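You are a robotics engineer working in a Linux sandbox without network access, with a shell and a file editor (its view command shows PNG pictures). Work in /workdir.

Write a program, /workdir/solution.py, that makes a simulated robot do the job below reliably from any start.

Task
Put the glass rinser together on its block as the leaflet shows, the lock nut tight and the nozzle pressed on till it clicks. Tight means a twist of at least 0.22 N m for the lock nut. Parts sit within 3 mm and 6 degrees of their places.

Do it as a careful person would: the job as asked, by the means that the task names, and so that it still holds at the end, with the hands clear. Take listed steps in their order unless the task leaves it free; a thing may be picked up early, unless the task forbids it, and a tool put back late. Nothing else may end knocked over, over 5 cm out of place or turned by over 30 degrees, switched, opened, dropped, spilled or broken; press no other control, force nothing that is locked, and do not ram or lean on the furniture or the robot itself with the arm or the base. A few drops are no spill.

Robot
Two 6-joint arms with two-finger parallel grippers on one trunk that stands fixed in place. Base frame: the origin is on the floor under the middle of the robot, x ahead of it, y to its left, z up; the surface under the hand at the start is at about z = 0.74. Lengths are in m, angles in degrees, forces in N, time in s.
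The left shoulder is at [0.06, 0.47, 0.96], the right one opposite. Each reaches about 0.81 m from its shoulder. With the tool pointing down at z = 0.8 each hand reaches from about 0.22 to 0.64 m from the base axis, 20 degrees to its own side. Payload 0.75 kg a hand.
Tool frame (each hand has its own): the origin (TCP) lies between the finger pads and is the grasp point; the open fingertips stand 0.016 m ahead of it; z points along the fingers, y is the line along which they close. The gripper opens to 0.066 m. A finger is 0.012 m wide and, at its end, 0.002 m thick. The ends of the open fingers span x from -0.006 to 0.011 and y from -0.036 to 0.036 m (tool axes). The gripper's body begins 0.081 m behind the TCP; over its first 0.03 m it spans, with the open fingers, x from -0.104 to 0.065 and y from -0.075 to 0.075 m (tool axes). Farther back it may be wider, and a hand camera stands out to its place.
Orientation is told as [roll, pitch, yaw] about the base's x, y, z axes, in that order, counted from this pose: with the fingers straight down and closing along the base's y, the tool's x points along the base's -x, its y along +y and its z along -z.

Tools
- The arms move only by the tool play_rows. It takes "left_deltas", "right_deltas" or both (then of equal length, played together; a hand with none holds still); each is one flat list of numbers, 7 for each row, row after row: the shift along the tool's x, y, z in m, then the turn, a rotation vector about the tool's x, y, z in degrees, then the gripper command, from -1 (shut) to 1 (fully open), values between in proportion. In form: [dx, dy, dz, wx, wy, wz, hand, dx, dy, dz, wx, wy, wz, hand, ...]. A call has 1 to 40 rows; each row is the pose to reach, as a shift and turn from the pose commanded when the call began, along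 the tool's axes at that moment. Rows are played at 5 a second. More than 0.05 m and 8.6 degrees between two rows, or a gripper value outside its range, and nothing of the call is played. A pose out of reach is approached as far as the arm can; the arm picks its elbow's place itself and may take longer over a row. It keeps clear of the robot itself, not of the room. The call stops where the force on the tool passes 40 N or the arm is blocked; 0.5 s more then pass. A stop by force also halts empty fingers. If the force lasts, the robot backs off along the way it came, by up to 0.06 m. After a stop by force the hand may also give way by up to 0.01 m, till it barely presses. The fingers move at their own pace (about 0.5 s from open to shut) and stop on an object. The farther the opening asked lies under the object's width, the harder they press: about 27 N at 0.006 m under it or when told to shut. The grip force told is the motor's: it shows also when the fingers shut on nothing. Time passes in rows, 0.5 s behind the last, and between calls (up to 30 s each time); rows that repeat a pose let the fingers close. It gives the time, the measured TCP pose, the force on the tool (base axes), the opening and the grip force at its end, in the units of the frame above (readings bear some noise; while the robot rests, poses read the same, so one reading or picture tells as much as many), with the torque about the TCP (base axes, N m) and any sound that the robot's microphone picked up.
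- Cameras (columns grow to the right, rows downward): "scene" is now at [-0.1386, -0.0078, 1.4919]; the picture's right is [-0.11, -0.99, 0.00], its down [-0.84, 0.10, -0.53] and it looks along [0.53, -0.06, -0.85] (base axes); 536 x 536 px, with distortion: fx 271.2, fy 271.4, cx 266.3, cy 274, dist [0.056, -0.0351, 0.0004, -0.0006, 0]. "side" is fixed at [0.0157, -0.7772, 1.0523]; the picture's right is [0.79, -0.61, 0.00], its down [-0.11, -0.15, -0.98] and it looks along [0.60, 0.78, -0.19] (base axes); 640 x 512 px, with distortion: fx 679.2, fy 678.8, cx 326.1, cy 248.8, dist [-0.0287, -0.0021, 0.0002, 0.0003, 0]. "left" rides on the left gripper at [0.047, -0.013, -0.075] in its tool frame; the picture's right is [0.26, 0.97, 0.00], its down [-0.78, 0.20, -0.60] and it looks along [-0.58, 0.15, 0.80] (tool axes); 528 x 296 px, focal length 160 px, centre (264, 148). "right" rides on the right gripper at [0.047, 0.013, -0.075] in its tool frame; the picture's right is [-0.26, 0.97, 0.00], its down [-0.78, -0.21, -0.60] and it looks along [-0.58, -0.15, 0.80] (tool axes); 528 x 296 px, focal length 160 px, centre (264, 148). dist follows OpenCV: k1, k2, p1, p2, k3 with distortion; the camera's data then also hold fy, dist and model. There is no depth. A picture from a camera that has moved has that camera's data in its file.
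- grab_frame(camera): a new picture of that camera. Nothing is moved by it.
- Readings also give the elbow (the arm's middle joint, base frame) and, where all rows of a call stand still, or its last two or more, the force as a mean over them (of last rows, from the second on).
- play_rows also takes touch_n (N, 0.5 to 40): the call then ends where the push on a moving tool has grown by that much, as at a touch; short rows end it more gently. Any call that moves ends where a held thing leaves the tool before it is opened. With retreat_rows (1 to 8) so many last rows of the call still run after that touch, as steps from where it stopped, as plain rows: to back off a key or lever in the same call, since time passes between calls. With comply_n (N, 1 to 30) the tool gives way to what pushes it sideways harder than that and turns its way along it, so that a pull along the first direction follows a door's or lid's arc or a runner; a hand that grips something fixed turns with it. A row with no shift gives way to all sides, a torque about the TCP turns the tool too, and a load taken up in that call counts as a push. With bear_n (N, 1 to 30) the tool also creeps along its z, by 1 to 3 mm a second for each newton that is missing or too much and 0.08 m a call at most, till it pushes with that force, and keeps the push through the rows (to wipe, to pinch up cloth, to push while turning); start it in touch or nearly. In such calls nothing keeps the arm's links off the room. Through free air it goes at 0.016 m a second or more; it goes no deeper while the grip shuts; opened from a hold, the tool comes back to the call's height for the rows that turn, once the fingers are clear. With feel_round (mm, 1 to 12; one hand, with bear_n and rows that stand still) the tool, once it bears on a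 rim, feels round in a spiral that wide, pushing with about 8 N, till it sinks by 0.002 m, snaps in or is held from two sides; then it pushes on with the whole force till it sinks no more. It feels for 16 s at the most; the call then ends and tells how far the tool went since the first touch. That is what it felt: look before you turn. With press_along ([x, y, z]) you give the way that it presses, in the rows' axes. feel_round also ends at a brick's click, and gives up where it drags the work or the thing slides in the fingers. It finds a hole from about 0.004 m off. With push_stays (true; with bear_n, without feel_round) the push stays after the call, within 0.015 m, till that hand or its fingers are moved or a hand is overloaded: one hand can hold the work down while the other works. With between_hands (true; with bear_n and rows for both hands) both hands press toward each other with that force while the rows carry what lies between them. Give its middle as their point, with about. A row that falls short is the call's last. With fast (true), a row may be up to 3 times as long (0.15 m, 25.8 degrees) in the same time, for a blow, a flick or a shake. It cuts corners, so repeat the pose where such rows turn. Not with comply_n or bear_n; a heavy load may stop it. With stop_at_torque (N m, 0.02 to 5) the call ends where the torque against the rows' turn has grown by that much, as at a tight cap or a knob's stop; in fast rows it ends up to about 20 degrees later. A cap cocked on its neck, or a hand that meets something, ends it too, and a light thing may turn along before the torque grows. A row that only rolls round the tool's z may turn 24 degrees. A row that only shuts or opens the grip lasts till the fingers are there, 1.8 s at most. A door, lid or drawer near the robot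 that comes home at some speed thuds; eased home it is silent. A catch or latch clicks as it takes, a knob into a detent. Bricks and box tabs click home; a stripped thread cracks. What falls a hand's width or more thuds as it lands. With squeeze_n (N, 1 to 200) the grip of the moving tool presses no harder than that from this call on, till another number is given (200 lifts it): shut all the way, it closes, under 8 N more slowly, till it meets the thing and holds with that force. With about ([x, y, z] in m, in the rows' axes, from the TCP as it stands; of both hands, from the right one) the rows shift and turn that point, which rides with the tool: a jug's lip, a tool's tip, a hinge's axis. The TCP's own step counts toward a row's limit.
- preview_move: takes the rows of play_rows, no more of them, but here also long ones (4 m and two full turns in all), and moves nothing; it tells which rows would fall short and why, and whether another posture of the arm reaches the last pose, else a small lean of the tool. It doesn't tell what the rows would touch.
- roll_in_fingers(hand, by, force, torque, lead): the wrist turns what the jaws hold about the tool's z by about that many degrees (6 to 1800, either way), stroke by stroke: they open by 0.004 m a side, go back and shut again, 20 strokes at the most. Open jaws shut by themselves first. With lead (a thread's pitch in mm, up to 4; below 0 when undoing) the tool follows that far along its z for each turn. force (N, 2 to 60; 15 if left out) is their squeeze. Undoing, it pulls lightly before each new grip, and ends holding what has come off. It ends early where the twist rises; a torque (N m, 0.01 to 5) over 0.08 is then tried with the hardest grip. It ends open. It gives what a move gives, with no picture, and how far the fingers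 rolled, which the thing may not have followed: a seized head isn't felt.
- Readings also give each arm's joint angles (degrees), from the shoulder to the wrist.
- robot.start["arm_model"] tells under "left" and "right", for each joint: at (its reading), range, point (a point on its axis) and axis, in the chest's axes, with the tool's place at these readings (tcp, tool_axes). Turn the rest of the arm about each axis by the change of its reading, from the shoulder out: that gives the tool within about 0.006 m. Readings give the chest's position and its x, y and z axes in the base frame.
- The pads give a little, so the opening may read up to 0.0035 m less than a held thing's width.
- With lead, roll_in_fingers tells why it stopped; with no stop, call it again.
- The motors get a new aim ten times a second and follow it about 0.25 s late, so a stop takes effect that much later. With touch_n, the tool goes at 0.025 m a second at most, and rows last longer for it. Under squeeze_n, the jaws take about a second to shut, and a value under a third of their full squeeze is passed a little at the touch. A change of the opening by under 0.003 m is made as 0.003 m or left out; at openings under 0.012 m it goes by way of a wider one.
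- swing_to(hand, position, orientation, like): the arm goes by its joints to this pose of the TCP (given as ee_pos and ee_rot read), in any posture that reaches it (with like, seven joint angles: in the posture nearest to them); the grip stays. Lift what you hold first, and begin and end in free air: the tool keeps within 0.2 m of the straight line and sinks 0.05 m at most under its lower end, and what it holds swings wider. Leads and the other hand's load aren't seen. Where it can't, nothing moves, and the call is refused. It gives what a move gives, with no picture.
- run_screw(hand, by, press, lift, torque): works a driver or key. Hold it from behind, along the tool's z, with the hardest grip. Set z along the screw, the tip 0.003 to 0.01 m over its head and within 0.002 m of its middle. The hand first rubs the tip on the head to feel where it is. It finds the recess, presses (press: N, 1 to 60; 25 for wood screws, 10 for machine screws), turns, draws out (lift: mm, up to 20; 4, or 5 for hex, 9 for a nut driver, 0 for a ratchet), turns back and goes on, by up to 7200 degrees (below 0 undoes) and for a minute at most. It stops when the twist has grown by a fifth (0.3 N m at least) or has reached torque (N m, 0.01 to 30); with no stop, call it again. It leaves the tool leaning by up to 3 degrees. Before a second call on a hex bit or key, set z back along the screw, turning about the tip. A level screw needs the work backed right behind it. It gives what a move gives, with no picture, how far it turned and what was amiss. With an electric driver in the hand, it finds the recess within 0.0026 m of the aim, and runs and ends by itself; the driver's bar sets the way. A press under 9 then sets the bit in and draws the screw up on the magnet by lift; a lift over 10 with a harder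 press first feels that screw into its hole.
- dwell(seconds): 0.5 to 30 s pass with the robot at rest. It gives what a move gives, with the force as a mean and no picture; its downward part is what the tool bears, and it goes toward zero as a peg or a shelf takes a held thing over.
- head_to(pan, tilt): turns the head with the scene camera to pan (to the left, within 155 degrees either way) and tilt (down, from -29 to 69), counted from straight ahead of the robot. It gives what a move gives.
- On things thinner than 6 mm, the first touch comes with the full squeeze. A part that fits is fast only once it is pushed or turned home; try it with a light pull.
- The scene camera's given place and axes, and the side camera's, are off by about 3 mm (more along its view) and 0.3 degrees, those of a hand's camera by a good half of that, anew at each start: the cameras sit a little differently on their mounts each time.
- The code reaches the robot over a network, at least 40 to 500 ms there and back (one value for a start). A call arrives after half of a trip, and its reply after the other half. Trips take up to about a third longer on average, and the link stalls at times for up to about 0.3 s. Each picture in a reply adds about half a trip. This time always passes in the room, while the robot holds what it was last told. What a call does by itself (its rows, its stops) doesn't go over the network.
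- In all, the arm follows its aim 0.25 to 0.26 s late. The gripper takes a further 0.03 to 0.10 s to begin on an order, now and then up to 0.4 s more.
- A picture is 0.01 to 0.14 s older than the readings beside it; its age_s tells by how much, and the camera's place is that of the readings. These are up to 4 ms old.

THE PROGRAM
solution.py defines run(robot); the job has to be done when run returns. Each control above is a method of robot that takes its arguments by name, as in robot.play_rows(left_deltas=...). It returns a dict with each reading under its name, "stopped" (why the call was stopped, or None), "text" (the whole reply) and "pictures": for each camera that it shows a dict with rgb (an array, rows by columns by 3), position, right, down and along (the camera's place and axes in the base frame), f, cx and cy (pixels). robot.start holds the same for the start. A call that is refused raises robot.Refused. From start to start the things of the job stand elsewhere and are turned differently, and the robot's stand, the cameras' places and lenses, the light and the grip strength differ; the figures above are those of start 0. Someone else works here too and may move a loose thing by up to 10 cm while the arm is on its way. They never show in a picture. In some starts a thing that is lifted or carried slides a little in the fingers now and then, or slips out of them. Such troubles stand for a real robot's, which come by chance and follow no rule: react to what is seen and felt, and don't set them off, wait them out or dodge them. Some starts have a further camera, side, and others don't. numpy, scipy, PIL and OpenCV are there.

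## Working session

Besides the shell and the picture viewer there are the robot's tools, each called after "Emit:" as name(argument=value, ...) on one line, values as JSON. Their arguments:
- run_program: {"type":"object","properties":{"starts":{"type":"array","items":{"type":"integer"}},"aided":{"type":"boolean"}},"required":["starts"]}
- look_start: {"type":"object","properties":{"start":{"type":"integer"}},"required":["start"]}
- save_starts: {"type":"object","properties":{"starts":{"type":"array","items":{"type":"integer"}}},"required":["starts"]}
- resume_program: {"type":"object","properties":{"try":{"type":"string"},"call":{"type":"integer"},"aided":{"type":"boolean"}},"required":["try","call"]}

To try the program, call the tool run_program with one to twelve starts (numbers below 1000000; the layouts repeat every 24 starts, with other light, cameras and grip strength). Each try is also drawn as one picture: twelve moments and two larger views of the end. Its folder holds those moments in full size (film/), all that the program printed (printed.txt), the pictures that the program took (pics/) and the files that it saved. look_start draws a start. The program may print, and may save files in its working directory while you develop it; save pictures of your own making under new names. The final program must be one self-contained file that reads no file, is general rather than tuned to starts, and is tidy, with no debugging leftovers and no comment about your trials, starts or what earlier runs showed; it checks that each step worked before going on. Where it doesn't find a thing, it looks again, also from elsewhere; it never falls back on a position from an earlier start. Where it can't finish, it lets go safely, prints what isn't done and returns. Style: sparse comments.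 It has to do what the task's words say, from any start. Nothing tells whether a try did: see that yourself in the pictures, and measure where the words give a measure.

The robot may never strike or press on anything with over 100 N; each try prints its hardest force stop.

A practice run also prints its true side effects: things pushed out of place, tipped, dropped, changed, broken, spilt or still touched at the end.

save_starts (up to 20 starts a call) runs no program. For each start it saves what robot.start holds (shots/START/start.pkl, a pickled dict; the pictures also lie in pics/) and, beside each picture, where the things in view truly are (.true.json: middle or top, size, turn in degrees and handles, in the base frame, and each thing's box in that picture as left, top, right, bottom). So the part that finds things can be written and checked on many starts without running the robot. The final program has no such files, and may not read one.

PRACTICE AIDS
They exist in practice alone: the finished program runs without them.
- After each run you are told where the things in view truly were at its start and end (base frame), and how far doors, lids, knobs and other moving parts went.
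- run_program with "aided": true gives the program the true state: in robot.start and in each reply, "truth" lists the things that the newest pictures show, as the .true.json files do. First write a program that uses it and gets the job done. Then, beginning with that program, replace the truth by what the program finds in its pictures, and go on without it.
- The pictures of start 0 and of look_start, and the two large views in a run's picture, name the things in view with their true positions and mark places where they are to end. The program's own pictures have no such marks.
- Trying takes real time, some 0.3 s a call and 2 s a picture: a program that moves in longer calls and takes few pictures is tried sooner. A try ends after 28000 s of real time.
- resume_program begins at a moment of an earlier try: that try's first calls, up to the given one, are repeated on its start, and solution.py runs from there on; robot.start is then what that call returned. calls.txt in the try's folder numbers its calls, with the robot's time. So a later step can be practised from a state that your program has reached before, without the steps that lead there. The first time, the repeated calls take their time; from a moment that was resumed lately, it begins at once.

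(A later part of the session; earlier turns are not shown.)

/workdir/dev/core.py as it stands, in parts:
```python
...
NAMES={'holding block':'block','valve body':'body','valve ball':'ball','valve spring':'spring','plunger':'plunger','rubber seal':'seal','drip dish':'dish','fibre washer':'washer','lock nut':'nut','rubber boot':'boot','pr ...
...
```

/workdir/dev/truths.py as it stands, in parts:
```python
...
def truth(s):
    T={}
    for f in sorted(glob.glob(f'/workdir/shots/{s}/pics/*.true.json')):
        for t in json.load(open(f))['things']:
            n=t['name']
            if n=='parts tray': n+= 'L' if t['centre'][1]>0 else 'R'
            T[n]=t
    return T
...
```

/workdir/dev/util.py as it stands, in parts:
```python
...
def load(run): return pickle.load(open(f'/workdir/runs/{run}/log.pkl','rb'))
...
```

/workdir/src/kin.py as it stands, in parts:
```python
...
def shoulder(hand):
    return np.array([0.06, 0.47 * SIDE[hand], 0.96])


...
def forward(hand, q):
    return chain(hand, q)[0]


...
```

```bash
cd /workdir; cat dev/util.py dev/core.py dev/truths.py; ls runs/010_start1 runs/010_start1/film; cat runs/010_start1/printed.txt | cut -c1-230
```

```text
import sys,pickle,glob,json,os
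sys.path.insert(0,'/workdir/src'); sys.path.insert(0,'/workdir/dev')
from kin import *
np.set_printoptions(precision=4,suppress=True,linewidth=180)
def load(run): return pickle.load(open(f'/workdir/runs/{run}/log.pkl','rb'))
def camT(p): return frame(np.array([p['right'],p['down'],p['along']]).T,p['position'])
def montage(ims,cols,out='/workdir/dev/m.png',scale=1):
    ims=[cv2.imread(i) if isinstance(i,str) else i for i in ims]
    if scale!=1: ims=[cv2.resize(i,None,fx=scale,fy=scale,interpolation=cv2.INTER_CUBIC if scale>1 else cv2.INTER_AREA) for i in ims]
    h=max(i.shape[0] for i in ims); w=max(i.shape[1] for i in ims)
    ims=[cv2.copyMakeBorder(i,0,h-i.shape[0],0,w-i.shape[1],cv2.BORDER_CONSTANT) for i in ims]
    while len(ims)%cols: ims.append(np.zeros_like(ims[0]))
    cv2.imwrite(out,np.vstack([np.hstack(ims[i:i+cols]) for i in range(0,len(ims),cols)]))
def label(im,t):
    im=im.copy(); cv2.putText(im,t,(3,14),0,0.45,(0,0,0),3); cv2.putText(im,t,(3,14),0,0.45,(0,255,255),1); return im
def plot(series,w=620,h=260,title='',lines=True):
    im=np.full((h,w,3),255,np.uint8); cols=[(200,0,0),(0,0,220),(0,150,0),(0,140,220),(150,0,150),(0,0,0),(150,150,0),(120,120,120)]
    X=np.concatenate([np.asarray(s[0],float) for s in series]); Y=np.concatenate([np.asarray(s[1],float) for s in series])
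    x0,x1,y0,y1=X.min(),X.max()+1e-9,Y.min(),Y.max()+1e-9
    def ticks(a,b):
        st=10**np.floor(np.log10((b-a)/2)); st*=1 if (b-a)/st<8 else 2
        return np.arange(np.ceil(a/st)*st,b,st)
    fx=lambda x:int(40+(x-x0)/(x1-x0)*(w-50)); fy=lambda y:int(h-20-(y-y0)/(y1-y0)*(h-35))
    for t in ticks(x0,x1): cv2.line(im,(fx(t),0),(fx(t),h-15),(225,225,225)); cv2.putText(im,f'{t:.4g}' if abs(t)>1e-9 else '0',(fx(t)-8,h-4),0,0.35,(0,0,0))
    for t in ticks(y0,y1): cv2.line(im,(35,fy(t)),(w,fy(t)),(225,225,225)); cv2.putText(im,f'{t:.4g}' if abs(t)>1e-9 else '0',(1,fy(t)+4),0,0.35,(0,0,0))
    for i,s in enumerate(series):
        P=[(fx(a),fy(b)) for a,b in zip(s[0],s[1])]
        if lines: cv2.polylines(im,[np.array(P)],False,cols[i%8],1,cv2.LINE_AA)
        for p in P: cv2.circle(im,p,2,cols[i%8],-1)
    cv2.putText(im,title,(45,12),0,0.45,(0,0,0)); return im
def shots(run):
    """list of dict(cam,file,pic,truth,note,read) for every grab_frame"""
    log=load(run); files=sorted(glob.glob(f'/workdir/runs/{run}/pics/*.png'),key=lambda f:int(os.path.basename(f).split('_')[0])); files=[f for f in files if not os.path.basename(f).startswith('000_')]
    out=[]; last=log[0][2]
    grabs=[i for i,e in enumerate(log) if e[0]=='grab_frame']
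    files=files[len(files)-len(grabs):]
    for i,(n,k,r,note) in enumerate(log):
        if 'left_ee_pos' in r: last=r
        if n=='grab_frame':
            f=files[len(out)]; c=k['camera']; assert c in f
            out.append(dict(cam=c,file=f,pic=r['pictures'][c],truth={t['name']+('' if t['name']!='parts tray' else 'LR'[t['centre'][1]<0]):t for t in r.get('truth',[])},note=note,read=last,call=i))
    return out
def project(p,X,C=None):
    C=camT(p) if C is None else C
    x=apply(inverse(C),X); return x[...,:2]/x[...,2:]*p['f']+[p['cx'],p['cy']]
def crop(im,c,r,size):
    M=np.array([[size/2/r,0,size/2-c[0]*size/2/r],[0,size/2/r,size/2-c[1]*size/2/r]])
    return cv2.warpAffine(im,M,(size,size),flags=cv2.INTER_CUBIC)
from util import *
import truths
for _f in ('vis','shapes'): exec(compile(open(f'/workdir/src/{_f}.py').read(),f'/workdir/src/{_f}.py','exec'))
NAMES={'holding block':'block','valve body':'body','valve ball':'ball','valve spring':'spring','plunger':'plunger','rubber seal':'seal','drip dish':'dish','fibre washer':'washer','lock nut':'nut','rubber boot':'boot','press star':'star','spray nozzle':'nozzle','parts trayL':'trayL','parts trayR':'trayR'}
def linkages(start):
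    out={}
    for h in SIDE:
        am=start['arm_model'][h]; T=frame(np.array(am['tool_axes']).T,np.array(am['tcp'])+[0,0,.96]); M=inverse(T)@camT(start['pictures'][h])
        M[:3,:3]=Rotation.from_matrix(M[:3,:3]).as_matrix(); out[h]=Linkage(h,M)
    return out
def mkview(s,L,**k):
    p=dict(s['pic']); p['rgb']=cv2.imread(s['file'])[...,::-1]
    v=View(s['cam'],p,{h:(L[h],joints(h,read_pose(s['read'],h)),s['read'][h+'_grip_width']) for h in SIDE},**k); v.s=s
    return v
def show(v,things,others=(),sc=2,box=None,mask=False,gamma=0.8):
    im=(255*(v.rgb[...,::-1]/255)**gamma).astype(np.uint8)
    if mask: im[v.clear==0]//=2; im[v.clear==0,2]+=50
    x0,y0=0,0
    if box is not None:
        c,r=box; x0,y0=int(c[0]-r),int(c[1]-r); im=cv2.warpAffine(im,np.float32([[1,0,-x0],[0,1,-y0]]),(2*r,2*r))
    im=cv2.resize(im,None,fx=sc,fy=sc,interpolation=cv2.INTER_CUBIC)
    for t in things:
        s=Sighting(v,t,others)
        if len(s.uv)<1: continue
        s.match(1.5)
        for u,w,m in zip((s.uv-[x0,y0]+.5)*sc-.5,s.weight,s.miss):
            cv2.circle(im,tuple((u*8).round().astype(int)),7,(255,0,0) if w==0 else (0,255,0) if abs(m)<.4 else (0,0,255),-1,cv2.LINE_AA,3)
    return im
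def tpose(t): return frame(rot_z(np.radians(t['yaw'])),[*t['centre'][:2],t['foot_top_z'][0]])
import json,glob,pickle,sys
def truth(s):
    T={}
    for f in sorted(glob.glob(f'/workdir/shots/{s}/pics/*.true.json')):
        for t in json.load(open(f))['things']:
            n=t['name']
            if n=='parts tray': n+= 'L' if t['centre'][1]>0 else 'R'
            T[n]=t
    return T
if __name__=='__main__':
  for s in range(24):
    T=truth(s)
    d=pickle.load(open(f'/workdir/shots/{s}/start.pkl','rb'))
    print('---',s,d['left_ee_pos'],d['right_ee_pos'],d['head pan, tilt'],d['chest position'], d['pictures']['side']['position'])
    for n in sorted(T):
        t=T[n]; print('  ',n.ljust(14),t['centre'],t['size'],t['yaw'],t['tilt'],t['foot_top_z'], {k:v for k,v in t.items() if k not in('name','centre','size','yaw','tilt','foot_top_z','box')} or '')
runs/010_start1:
calls.txt
film
film.png
log.pkl
pics
printed.txt
solution.py

runs/010_start1/film:
00_0s.png
01_27s.png
02_51s.png
03_74s.png
04_96s.png
05_123s.png
06_145s.png
07_180s.png
08_224s.png
09_280s.png
10_333s.png
11_399s.png
left [-1.3  -0.04  0.24  3.43  1.5  -0.6 ] [ 6.7 -1.  -1.6  5.  -5.4 -0. ]
right [-0.4   0.12  0.13  1.4   0.45 -4.45] [ 2.7 -2.3  1.   7.5  0.2 -0. ]
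drag [363.8  54.9 775.7] tilt [ 1.5 -0.7] [9.7, -4.8, -0.3] truth [0.371, 0.057, 0.76] [0.74, 0.78] tilt 0 yaw -91.0
drag [356.4  23.  775. ] tilt [0.9 0.4] [-1.0, 12.6, 8.1] truth [0.361, 0.032, 0.76] [0.74, 0.78] tilt 0 yaw -91.0
  located block [359.3  31.3 739.4] tilt [-0.  0.] [0.88, 0.84] truth [0.36, 0.031, 0.76] [0.74, 0.78] tilt 0 yaw -91.0
body 32
  located body [453.9 229.1 744.9] tilt [-0.  0.] [0.9, 0.89] truth [0.454, 0.229, 0.769] [0.744, 0.794] tilt 0 yaw -55.0
  grip lean 0 err [ 0.9 -0.2  0.2] tilt [-0.1  0.1] w 0.0241 23.2 in tool [-1.5  0.4 47.9]
  in hand body [-0.1 -0.3  0.5 -0.   0.9 -0.3] 0.79 [454.8 228.5 771.7] tilt [ 1.  -0.6] truth [0.455, 0.228, 0.796] [0.771, 0.822] tilt 1 yaw -55.0
  w 0.0241 23.3 None
  in hand body [-1.1  0.1  0.3 -0.6 -1.1 -0.1] 0.67 [385.8  -7.  794.8] tilt [-1.1  0.8] truth [0.385, -0.006, 0.818] [0.793, 0.844] tilt 1 yaw -87.0
  in hand body [-0.   0.1  0.1 -0.   0.2  0.2] 0.69 [373.8  10.8 791.7] tilt [ 0.1 -0.6] truth [0.374, 0.011, 0.816] [0.791, 0.842] tilt 1 yaw -87.0
  located block [359.4  30.9 740.1] tilt [-0.  0.] [0.76, 0.8] truth [0.36, 0.031, 0.76] [0.74, 0.78] tilt 0 yaw -91.0
  over 8 [-0.3  1.1  7.5]
  over 3 [ 0.4 -0.8  5.1]
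  down -4 [-0.3  0.6 -0.7] [-3.9, 4.3, 5.4] None []
  down -18 [ 2.9 -5.7 -4.7] [-1.2, -0.5, 10.9] None []
  in hand body [ 0.   0.4 -0.4 -0.6 -1.  -0.7] 0.6 [363.2  25.  775.8] tilt [-1.4  2. ] truth [0.361, 0.028, 0.801] [0.772, 0.83] tilt 9 yaw -87.0
  released truth [0.36, 0.031, 0.791] [0.766, 0.816] tilt 0 yaw -91.0 | body truth [0.36, 0.031, 0.791] [0.766, 0.816] tilt 0 yaw -91.0
ball 64
  located ball [582.4 267.9 744. ] tilt [0. 0.] [1.0, 1.0] truth [0.582, 0.268, 0.75] [0.744, 0.756] tilt 0 yaw -23.0
  grip lean 0 err [ 1.2 -0.9  0.3] tilt [ 0. -0.] w 0.0107 11.2 in tool [-0.4  1.1 16.9]
  in hand ball [-0.4  0.1 -0.1  0.   0.  -0. ] 1.0 [586.7 267.5 776.9] tilt [-0.3  0.3] truth [0.586, 0.268, 0.784] [0.777, 0.791] tilt 10 yaw -22.0
  w 0.0107 11.1 None
  in hand ball [-0.1 -0.   0.3 -0.   0.1  0. ] 1.0 [379.5   1.9 831.6] tilt [-0.1  0. ] truth [0.379, 0.003, 0.839] [0.832, 0.845] tilt 9 yaw -57.0
  in hand ball [ 0.   0.  -0.1  0.  -0.  -0. ] 1.0 [367.9  19.  829.4] tilt [-0.1 -0.3] truth [0.368, 0.02, 0.836] [0.829, 0.843] tilt 9 yaw -57.0
  located body [359.   31.4 767.1] tilt [ 0.5 -0. ] [0.83, 0.89] truth [0.36, 0.031, 0.791] [0.766, 0.816] tilt 0 yaw -91.0
  over 8 [0.1 0.  7.4]
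  over 3 [-0.8 -1.   4.6]
  down 0 [-1.1 -0.6 -0.3] [0.1, 0.2, 1.5] None []
  in hand ball [ 0.4 -0.1 -0.5 -0.  -0.2  0. ] 1.0 [358.1  31.  817.3] tilt [-0.2  0.4] truth [0.358, 0.031, 0.823] [0.816, 0.83] tilt 10 yaw -57.0
  released truth [0.359, 0.032, 0.776] [0.766, 0.786] tilt 57 yaw -37.0 | body truth [0.36, 0.031, 0.791] [0.766, 0.816] tilt 0 yaw -91.0
spring 93
  located spring [559.  423.6 740.8] tilt [-0. -0.] [0.86, 0.78] truth [0.558, 0.424, 0.749] [0.74, 0.758] tilt 0 yaw 87.0
  grip lean 0 err [-0.5 -1.  -1.3] tilt [-0.3 -0.1] w 0.0113 10.0 in tool [ 1.   1.1 23.5]
  in hand spring [-0.8 -0.   0.3 -0.5 -0.5  0. ] 0.7 [561.  422.5 771.6] tilt [-0.4 -0.5] truth [0.56, 0.423, 0.78] [0.771, 0.789] tilt 0 yaw 87.0
  w 0.0113 9.6 None
  in hand spring [-0.1  0.2  0.7  0.2 -0.7 -0. ] 0.88 [378.5   3.2 829.8] tilt [-0.1  0.7] truth [0.379, 0.003, 0.838] [0.829, 0.847] tilt 1 yaw 37.0
  in hand spring [-0.1  0.1  0.3  0.2 -0.  -0. ] 0.89 [369.3  17.3 831.3] tilt [0.1 0.1] truth [0.369, 0.018, 0.84] [0.831, 0.849] tilt 1 yaw 37.0
  located body [358.8  31.2 767.6] tilt [0.9 0.7] [0.84, 0.86] truth [0.36, 0.031, 0.791] [0.766, 0.816] tilt 0 yaw -91.0
  over 8 [ 0.3 -0.5  8.4]
  over 3 [0.3 0.6 3.5]
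  down -4 [ 0.4 -0.  -2.5] [0.9, -0.6, 1.5] None []
  down -5 [ 0.1 -0.1 -3.6] [1.1, -0.3, 1.1] None []
  in hand spring [ 0.4 -0.2 -0.4  0.2  1.4  0. ] 0.6 [359.1  32.1 814.4] tilt [ 0.7 -0.8] truth [0.36, 0.032, 0.823] [0.814, 0.832] tilt 1 yaw 37.0
  released truth [0.359, 0.031, 0.791] [0.781, 0.8] tilt 6 yaw 1.0 | body truth [0.36, 0.031, 0.791] [0.766, 0.816] tilt 0 yaw -91.0
plunger 122
  located plunger [423.6 304.  743.6] tilt [-0.  0.] [0.79, 0.8] truth [0.423, 0.304, 0.771] [0.744, 0.798] tilt 0 yaw 132.0
  grip lean 0 err [ 0.3 -1.   0.1] tilt [-0.1 -0.2] w 0.0075 24.0 in tool [ 0.4  0.4 56.2]
  in hand plunger [ 0.6  0.2  0.3 -0.2 -0.6 -0. ] 0.81 [425.  305.9 773.4] tilt [-0.8  0. ] truth [0.424, 0.306, 0.801] [0.774, 0.828] tilt 1 yaw 133.0
  w 0.0075 24.1 None
  in hand plunger [-0.3 -0.1  0.4  0.2  0.2  0. ] 0.87 [380.4   2.1 832.2] tilt [0.2 0.1] truth [0.38, 0.003, 0.859] [0.832, 0.886] tilt 0 yaw 102.0
  in hand plunger [-0.1  0.1  0.3  0.2  0.1 -0. ] 0.75 [370.   18.  830.1] tilt [0.4 0. ] truth [0.37, 0.018, 0.858] [0.831, 0.885] tilt 1 yaw 102.0
  located body [359.1  31.5 767.4] tilt [0.3 0.2] [0.82, 0.86] truth [0.36, 0.031, 0.791] [0.766, 0.816] tilt 0 yaw -91.0
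  over 8 [-0.1 -0.6  8.3]
  over 3 [-1.2  0.1  2.1]
  down -4 [-0.4 -0.7 -1.6] [1.0, -0.2, 1.9] None []
  down -14 [ -0.7  -0.6 -12.1] [0.1, 0.6, 2.0] None []
  in hand plunger [-0.1  0.3  0.1 -0.3 -1.7 -0. ] 0.79 [359.9  30.3 805.3] tilt [-1.6  1.3] truth [0.359, 0.032, 0.833] [0.806, 0.86] tilt 1 yaw 102.0
  released truth [0.359, 0.032, 0.827] [0.799, 0.854] tilt 3 yaw 98.0 | body truth [0.359, 0.032, 0.791] [0.766, 0.816] tilt 0 yaw -91.0
seal 151
  located seal [537.9 257.1 753.9] tilt [0. 0.] [0.94, 0.9] truth [0.538, 0.257, 0.755] [0.753, 0.757] tilt 0 yaw -90.0
  grip lean 0 err [ 0.7 -0.5  0.2] tilt [0. 0.] w 0.0481 3.9 in tool [-1.1  0.2 12.1]
  in hand seal [-1.   0.3  0.4  0.3  0.8 -0. ] 0.76 [541.5 256.7 783.6] tilt [0.6 0.1] truth [0.541, 0.257, 0.785] [0.783, 0.788] tilt 0 yaw -90.0
  w 0.0481 4.2 None
  in hand seal [-0.1  0.   0.2 -0.1 -0.1 -0. ] 0.8 [386.5  -7.7 831.8] tilt [-0.1 -0.1] truth [0.387, -0.008, 0.833] [0.831, 0.835] tilt 1 yaw -121.0
  in hand seal [ 0.  -0.   0.1 -0.  -0.4 -0. ] 0.71 [375.4   7.  831.7] tilt [-0.2  0.2] truth [0.376, 0.007, 0.833] [0.831, 0.836] tilt 1 yaw -121.0
  located body [359.   31.5 767.3] tilt [0.4 0.1] [0.91, 0.94] truth [0.359, 0.032, 0.791] [0.766, 0.816] tilt 0 yaw -91.0
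  over 8 [-1.  -0.7  8.6]
  over 3 [-1.8 -0.5  2.1]
  down -4 [-1.2 -1.3  2.3] [-3.1, 4.2, 16.7] None []
  down -18 [-1.  -1.7  2.1] [-7.0, 8.9, 30.5] None []
  in hand seal [ 0.5 -0.   0.6 -0.1  3.1  0. ] 0.36 [358.1  30.3 818.7] tilt [ 1.6 -2.1] truth [0.374, 0.012, 0.801] [0.78, 0.823] tilt 59 yaw -139.0
  released truth [0.374, 0.013, 0.801] [0.78, 0.823] tilt 58 yaw -140.0 | body truth [0.36, 0.031, 0.791] [0.766, 0.816] tilt 0 yaw -91.0
dish 180
  located dish [ 594.  -199.3  744.2] tilt [ 0. -0.] [0.8, 0.77] truth [0.594, -0.199, 0.754] [0.744, 0.764] tilt 0 yaw -88.0
  grip lean 5 err [-3.2 -0.4 -4.5] tilt [-0.6  0. ] w 0.0035 31.4 in tool [ 4.8 62.7 26.7]
  in hand dish [-0.8 -1.5  1.6  3.5 -0.3  2.3] 0.71 [ 593.3 -201.1  759.9] tilt [-0.4  3.1] truth [0.593, -0.201, 0.771] [0.756, 0.785] tilt 4 yaw -91.0
  w 0.0032 31.2 None
  in hand dish [-0.1  0.1  0.1 -4.4  0.3  0.2] 0.7 [385.1  35.6 843.2] tilt [ 3.5 -2.5] truth [0.386, 0.036, 0.852] [0.837, 0.867] tilt 3 yaw -62.0
  in hand dish [-0.   0.1  0.1 -4.8  1.7  0.1] 0.71 [386.7  32.2 840.2] tilt [ 5.5 -1.3] truth [0.388, 0.033, 0.849] [0.832, 0.867] tilt 5 yaw -61.0
  located body [355.   27.5 767.3] tilt [0.4 0.1] [0.0, 0.0] truth [0.36, 0.031, 0.791] [0.766, 0.816] tilt 1 yaw -91.0
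  over 8 [0.9 0.8 9.7]
  over 3 [ 3.1 -1.   5.9]
  down -4 [ 5.3 -1.8 -2.4] [2.4, -1.6, 8.4] None []
  down -14 [  7.5  -2.3 -11.4] [3.8, -1.0, 8.2] None []
  in hand dish [ 0.2 -0.3 -0.3 -4.3  2.5 -0.6] 0.2 [361.3  24.1 810.7] tilt [ 4.4 -0.1] truth [0.363, 0.026, 0.829] [0.797, 0.861] tilt 15 yaw -61.0
  released truth [0.363, 0.023, 0.821] [0.78, 0.862] tilt 29 yaw -67.0 | body truth [0.359, 0.031, 0.791] [0.766, 0.816] tilt 0 yaw -91.0
washer 211
  located washer [537.9 179.  754.1] tilt [ 0. -0.] [0.96, 0.82] truth [0.538, 0.179, 0.754] [0.753, 0.756] tilt 0 yaw -90.0
  grip lean 0 err [-0.2 -0.6 -0.1] tilt [-0.1  0.1] w 0.0432 8.6 in tool [ 0.5  0.1 13. ]
  in hand washer [-0.3  0.1 -0.2  0.2  0.4 -0. ] 0.21 [538.8 178.4 780.8] tilt [0.4 0. ] truth [0.539, 0.178, 0.754] [0.753, 0.756] tilt 0 yaw -90.0
  w 0.0226 0.1 stopped in row 5 (left hand): the held thing left the tool; the commanded pose is now the measured one
  in hand washer [ 1.3  0.1  0.   0.  -0.2  0. ] 0.11 [376.5  -8.5 827.6] tilt [0.5 0.2] truth [0.539, 0.178, 0.754] [0.753, 0.756] tilt 0 yaw -90.0
  in hand washer [-0.1 -0.1  0.  -0.   0.3 -0. ] 0.22 [368.5   3.8 831.3] tilt [0.6 0.2] truth [0.539, 0.178, 0.754] [0.753, 0.756] tilt 0 yaw -90.0
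  located body [359.3  26.9 767.5] tilt [0.5 1. ] [0.15, 0.13] truth [0.359, 0.031, 0.791] [0.766, 0.816] tilt 0 yaw -91.0
  over 8 [ 0.2 -4.6 13. ]
  over 3 [ 0.3 -4.7  9.3]
  down -4 [ 1.5 -5.   4.8] [1.2, -2.6, 11.0] None []
  down -8 [ 2.  -5.7  4.3] [0.5, -1.8, 14.5] None []
  in hand washer [ 2.4 -0.2  0.3 -0.  -3.5 -0. ] 0.33 [360.1  24.  821.4] tilt [-2.6  4.2] truth [0.539, 0.178, 0.754] [0.753, 0.756] tilt 0 yaw -90.0
  released truth [0.539, 0.178, 0.754] [0.753, 0.756] tilt 0 yaw -90.0 | body truth [0.36, 0.031, 0.791] [0.766, 0.816] tilt 0 yaw -90.0
nut 242
  located nut [580.3 338.2 744.4] tilt [-0.  0.] [0.93, 0.91] truth [0.58, 0.338, 0.75] [0.744, 0.756] tilt 0 yaw -144.0
  grip lean 0 err [0.5 0.3 0.1] tilt [0.1 0.4] w 0.0371 18.6 in tool [-1.1 -1.2 17.4]
  in hand nut [ 0.1  0.   0.5 -0.7 -1.6 -0. ] 0.93 [582.8 339.  774. ] tilt [-2.1 -0.2] truth [0.582, 0.339, 0.78] [0.774, 0.786] tilt 0 yaw -143.0
  w 0.0371 18.1 None
  in hand nut [-0.   0.  -0.  -0.2  0.6 -0. ] 0.95 [382.9 -10.1 832.7] tilt [ 1.1 -0. ] truth [0.383, -0.01, 0.838] [0.831, 0.845] tilt 2 yaw 175.0
  in hand nut [ 0.1 -0.  -0.1 -0.2  0.3  0. ] 0.94 [372.1   6.5 830.5] tilt [ 0.8 -0.2] truth [0.372, 0.007, 0.836] [0.829, 0.843] tilt 2 yaw 175.0
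  located body [361.   27.7 766.7] tilt [-1.   3.1] [0.39, 0.25] truth [0.36, 0.031, 0.791] [0.766, 0.816] tilt 0 yaw -90.0
  over 8 [ 3.9 -5.9 18.6]
  over 3 [-2.  -2.4  2.1]
  down -4 [-0.9 -4.4  1. ] [3.1, -5.4, 7.9] None []
  down -8 [ 0.4 -5.6 -0.7] [3.1, -5.2, 8.0] None []
  in hand nut [-4.   0.2  0.  -0.1  5.8 -0. ] 0.93 [362.6  22.  815.7] tilt [ 2.7 -3.5] truth [0.363, 0.022, 0.822] [0.813, 0.83] tilt 6 yaw 163.0
  released truth [0.377, 0.007, 0.803] [0.787, 0.819] tilt 24 yaw 172.0 | body truth [0.357, 0.044, 0.791] [0.766, 0.816] tilt 0 yaw -89.0
wall 564
```

View /workdir/start0/pics/000_scene.png

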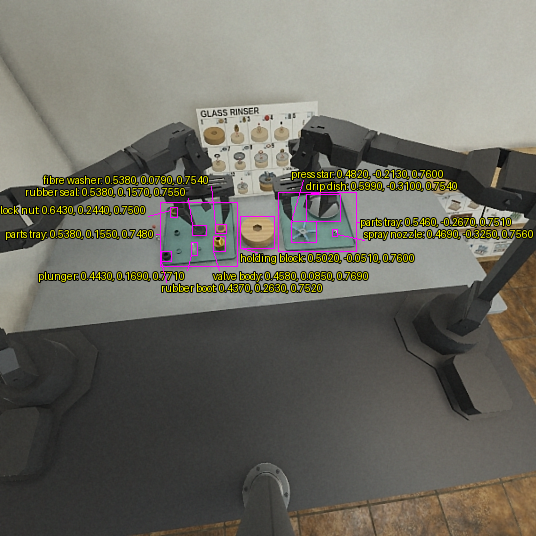

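View /workdir/start0/pics/000_side.png

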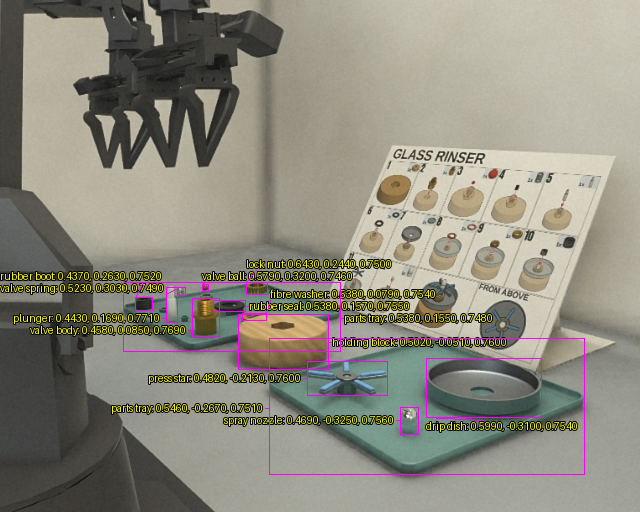

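```bash
cd /workdir/dev; cat > c1.py <<'E'
from util import *
log=load('010_start1')
for i,(n,k,r,note) in enumerate(log):
    if r.get('stopped'):
        for j in range(i-2,i+5):
            n,k,r,note=log[j]
            if 'left_ee_pos' in r: print(j,n,r['time_s'],r['left_ee_pos'],forward('left',note['aim'])[:3,3],forward('left',note['goal'])[:3,3],len(k.get('left_deltas',[]))//7)
        print(log[i][2]['text']); print(log[i][2].keys())
import collections
c=collections.Counter()
for run in ('010_start1','010_start4'):
  for n,k,r,note in load(run):
    for l in r.get('text','').split('\n'):
        c[l.split(':')[0][:60]]+=1
print(c)
E
python3 c1.py
```

```text
166 play_rows 250.5 [0.3711, 0.0044, 0.8481] [0.3724 0.0004 0.8709] [0.3716 0.005  0.8487] 3
168 play_rows 253.3 [0.354, 0.028, 0.8422] [0.3561 0.0245 0.8621] [0.355  0.0287 0.8416] 6
169 play_rows 254.7 [0.3533, 0.0281, 0.8357] [0.3552 0.0269 0.8431] [0.355  0.0287 0.8366] 3
172 play_rows 257.2 [0.3538, 0.0274, 0.8359] [0.3559 0.0272 0.8367] [0.355  0.0287 0.8295] 4
time_s: 253.3
left_ee_pos: [0.354, 0.028, 0.8422]
left_ee_rot: [-3.4, -1.7, -53.5]
left_contact_force: [-1.3, 0.8, -1.1]
left_moment: [-0.02, -0.05, -0.04]
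left_grip_width: 0.0325
left_finger_force: 0.2
left_joint angles: [55.1, 41.4, 0.0, 69.0, 3.6, 67.9, 0.2]
left_elbow: [0.1989, 0.2709, 1.1459]
right_ee_pos: [0.3484, -0.3028, 0.9184]
right_ee_rot: [0.2, -0.3, 29.9]
right_contact_force: [0.2, 0.0, 0.8]
right_moment: [0.02, -0.02, -0.04]
right_grip_width: 0.0661
right_finger_force: 0.0
right_joint angles: [30.0, 1.5, 0.0, 116.4, 0.2, 61.9, 0.0]
right_elbow: [0.118, -0.4362, 1.258]
left joints allow a turn about the tool's z of: [170.0, -170.0]
chest position: [-0.0002, -0.0001, 0.9598]
chest axes: [[1.0, 0.0, 0.0], [0.0, 1.0, 0.0], [0.0, 0.0, 1.0]]
head pan, tilt: [13.9, 57.2]
stopped in row 6 (left hand): the held thing left the tool; the commanded pose is now the measured one
dict_keys(['stopped', 'text', 'time_s', 'left_ee_pos', 'left_ee_rot', 'left_contact_force', 'left_moment', 'left_grip_width', 'left_finger_force', 'left_joint angles', 'left_elbow', 'right_ee_pos', 'right_ee_rot', 'right_contact_force', 'right_moment', 'right_grip_width', 'right_finger_force', 'right_joint angles', 'right_elbow', "left joints allow a turn about the tool's z of", 'chest position', 'chest axes', 'head pan, tilt', 'stopped in row 6 (left hand)', 'truth', 'pictures'])
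220 play_rows 329.0 [0.5376, 0.176, 0.7695] [0.5391 0.1722 0.7833] [0.5378 0.1766 0.7694] 4
221 play_rows 331.2 [0.5372, 0.1767, 0.7687] [0.5391 0.1722 0.7833] [0.5378 0.1766 0.7694] 2
222 play_rows 333.4 [0.5378, 0.1763, 0.7954] [0.548  0.1732 0.8333] [0.5377 0.1766 0.7994] 6
224 play_rows 335.7 [0.5334, 0.1759, 0.8885] [0.5399 0.1724 0.9388] [0.5377 0.1763 0.9019] 5
225 play_rows 338.7 [0.3757, -0.0135, 0.8995] [ 0.3789 -0.0169  0.9356] [ 0.3769 -0.0128  0.9037] 11
226 play_rows 340.4 [0.3745, -0.014, 0.8442] [ 0.3793 -0.0181  0.8782] [ 0.3769 -0.0131  0.8487] 5
time_s: 333.4
left_ee_pos: [0.5378, 0.1763, 0.7954]
left_ee_rot: [-3.4, -1.6, -29.5]
left_contact_force: [1.3, -0.8, 0.5]
left_moment: [-0.01, 0.09, 0.0]
left_grip_width: 0.0226
left_finger_force: 0.1
left_joint angles: [30.4, 52.1, 0.0, 57.9, 3.7, 68.4, -0.6]
left_elbow: [0.296, 0.3319, 1.0971]
right_ee_pos: [0.3519, -0.2985, 0.915]
right_ee_rot: [-1.6, -0.3, 27.1]
right_contact_force: [1.3, 1.5, 1.3]
right_moment: [-0.02, 0.05, -0.03]
right_grip_width: 0.0658
right_finger_force: 0.0
right_joint angles: [31.4, 2.7, 0.0, 115.6, -1.9, 61.6, 5.1]
right_elbow: [0.1232, -0.4319, 1.257]
left joints allow a turn about the tool's z of: [170.0, -170.0]
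chest position: [-0.0002, -0.0001, 0.9598]
chest axes: [[1.0, 0.0, 0.0], [0.0, 1.0, 0.0], [0.0, 0.0, 1.0]]
head pan, tilt: [13.9, 57.2]
stopped in row 5 (left hand): the held thing left the tool; the commanded pose is now the measured one
dict_keys(['stopped', 'text', 'time_s', 'left_ee_pos', 'left_ee_rot', 'left_contact_force', 'left_moment', 'left_grip_width', 'left_finger_force', 'left_joint angles', 'left_elbow', 'right_ee_pos', 'right_ee_rot', 'right_contact_force', 'right_moment', 'right_grip_width', 'right_finger_force', 'right_joint angles', 'right_elbow', "left joints allow a turn about the tool's z of", 'chest position', 'chest axes', 'head pan, tilt', 'stopped in row 5 (left hand)', 'truth', 'pictures'])
Counter({'time_s': 353, 'left_ee_pos': 353, 'left_ee_rot': 353, 'left_contact_force': 353, 'left_moment': 353, 'left_grip_width': 353, 'left_finger_force': 353, 'left_joint angles': 353, 'left_elbow': 353, 'right_ee_pos': 353, 'right_ee_rot': 353, 'right_contact_force': 353, 'right_moment': 353, 'right_grip_width': 353, 'right_finger_force': 353, 'right_joint angles': 353, 'right_elbow': 353, 'chest position': 353, 'chest axes': 353, 'head pan, tilt': 353, "left joints allow a turn about the tool's z of": 297, 'taken': 186, 'left_mean force': 54, 'right_mean force': 54, "right joints allow a turn about the tool's z of": 50, 'stopped in row 6 (left hand)': 3, 'stopped in row 5 (left hand)': 1, 'stopped in row 4 (left hand)': 1})
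```

```bash
cd /workdir/dev; cat > c2.py <<'E'
from core import *
for s in range(24):
    T=truths.truth(s); o=[]
    for n,t in T.items():
        n=NAMES.get(n)
        if n and n[:4]!='tray':
            h='right' if n in('dish','star','nozzle') else 'left'
            r=np.hypot(*(np.array(t['centre'])-shoulder(h))[:2]); r2=np.hypot(*(np.array(t['centre'])-shoulder('right'))[:2])
            if n=='block': o.insert(0,'block(%.2f,%.2f) %.2f/%.2f'%(*t['centre'][:2],r,r2))
            elif r>.585: o.append('%s %.2f'%(n,r))
    print(s,' '.join(o))
E
python3 c2.py
```

```text
0 block(0.50,-0.05) 0.68/0.61 washer 0.62 nut 0.63
1 block(0.51,0.05) 0.62/0.69 dish 0.60
2 block(0.48,0.09) 0.57/0.70 plunger 0.64 dish 0.62 boot 0.60
3 block(0.46,0.04) 0.59/0.65 body 0.60 spring 0.61 dish 0.60
4 block(0.53,0.10) 0.60/0.74 dish 0.61
5 block(0.51,0.04) 0.62/0.68 spring 0.64 dish 0.59 nut 0.59
6 block(0.49,0.08) 0.58/0.70 ball 0.59 spring 0.61 dish 0.61
7 block(0.49,-0.06) 0.68/0.59 ball 0.60 washer 0.62
8 block(0.50,0.03) 0.62/0.67 spring 0.63 dish 0.59 nut 0.61
9 block(0.51,0.03) 0.63/0.67 spring 0.61 plunger 0.60 dish 0.59
10 block(0.49,0.08) 0.58/0.70 dish 0.61
11 block(0.51,-0.01) 0.66/0.65 body 0.65 spring 0.60 washer 0.59
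12 block(0.50,-0.07) 0.69/0.59 washer 0.62 nut 0.64
13 block(0.49,-0.06) 0.68/0.59 washer 0.62 nut 0.65
14 block(0.50,0.09) 0.58/0.71 plunger 0.59 dish 0.61 nut 0.61
15 block(0.49,-0.06) 0.68/0.59 ball 0.60 plunger 0.60 washer 0.62 boot 0.68
16 block(0.58,0.04) 0.68/0.73 ball 0.66 dish 0.59 nut 0.60
17 block(0.50,-0.06) 0.69/0.60 spring 0.60 plunger 0.71 washer 0.62 nut 0.64
18 block(0.45,-0.07) 0.67/0.56 washer 0.62 boot 0.66 nut 0.60
19 block(0.51,0.04) 0.62/0.68 body 0.63 dish 0.59 nut 0.62
20 block(0.54,-0.02) 0.69/0.66 washer 0.59 boot 0.63
21 block(0.50,-0.01) 0.65/0.64 ball 0.60 washer 0.59 boot 0.61
22 block(0.50,0.04) 0.62/0.68 dish 0.59 nut 0.61
23 block(0.49,-0.01) 0.64/0.63 ball 0.65 washer 0.59 nut 0.61
```

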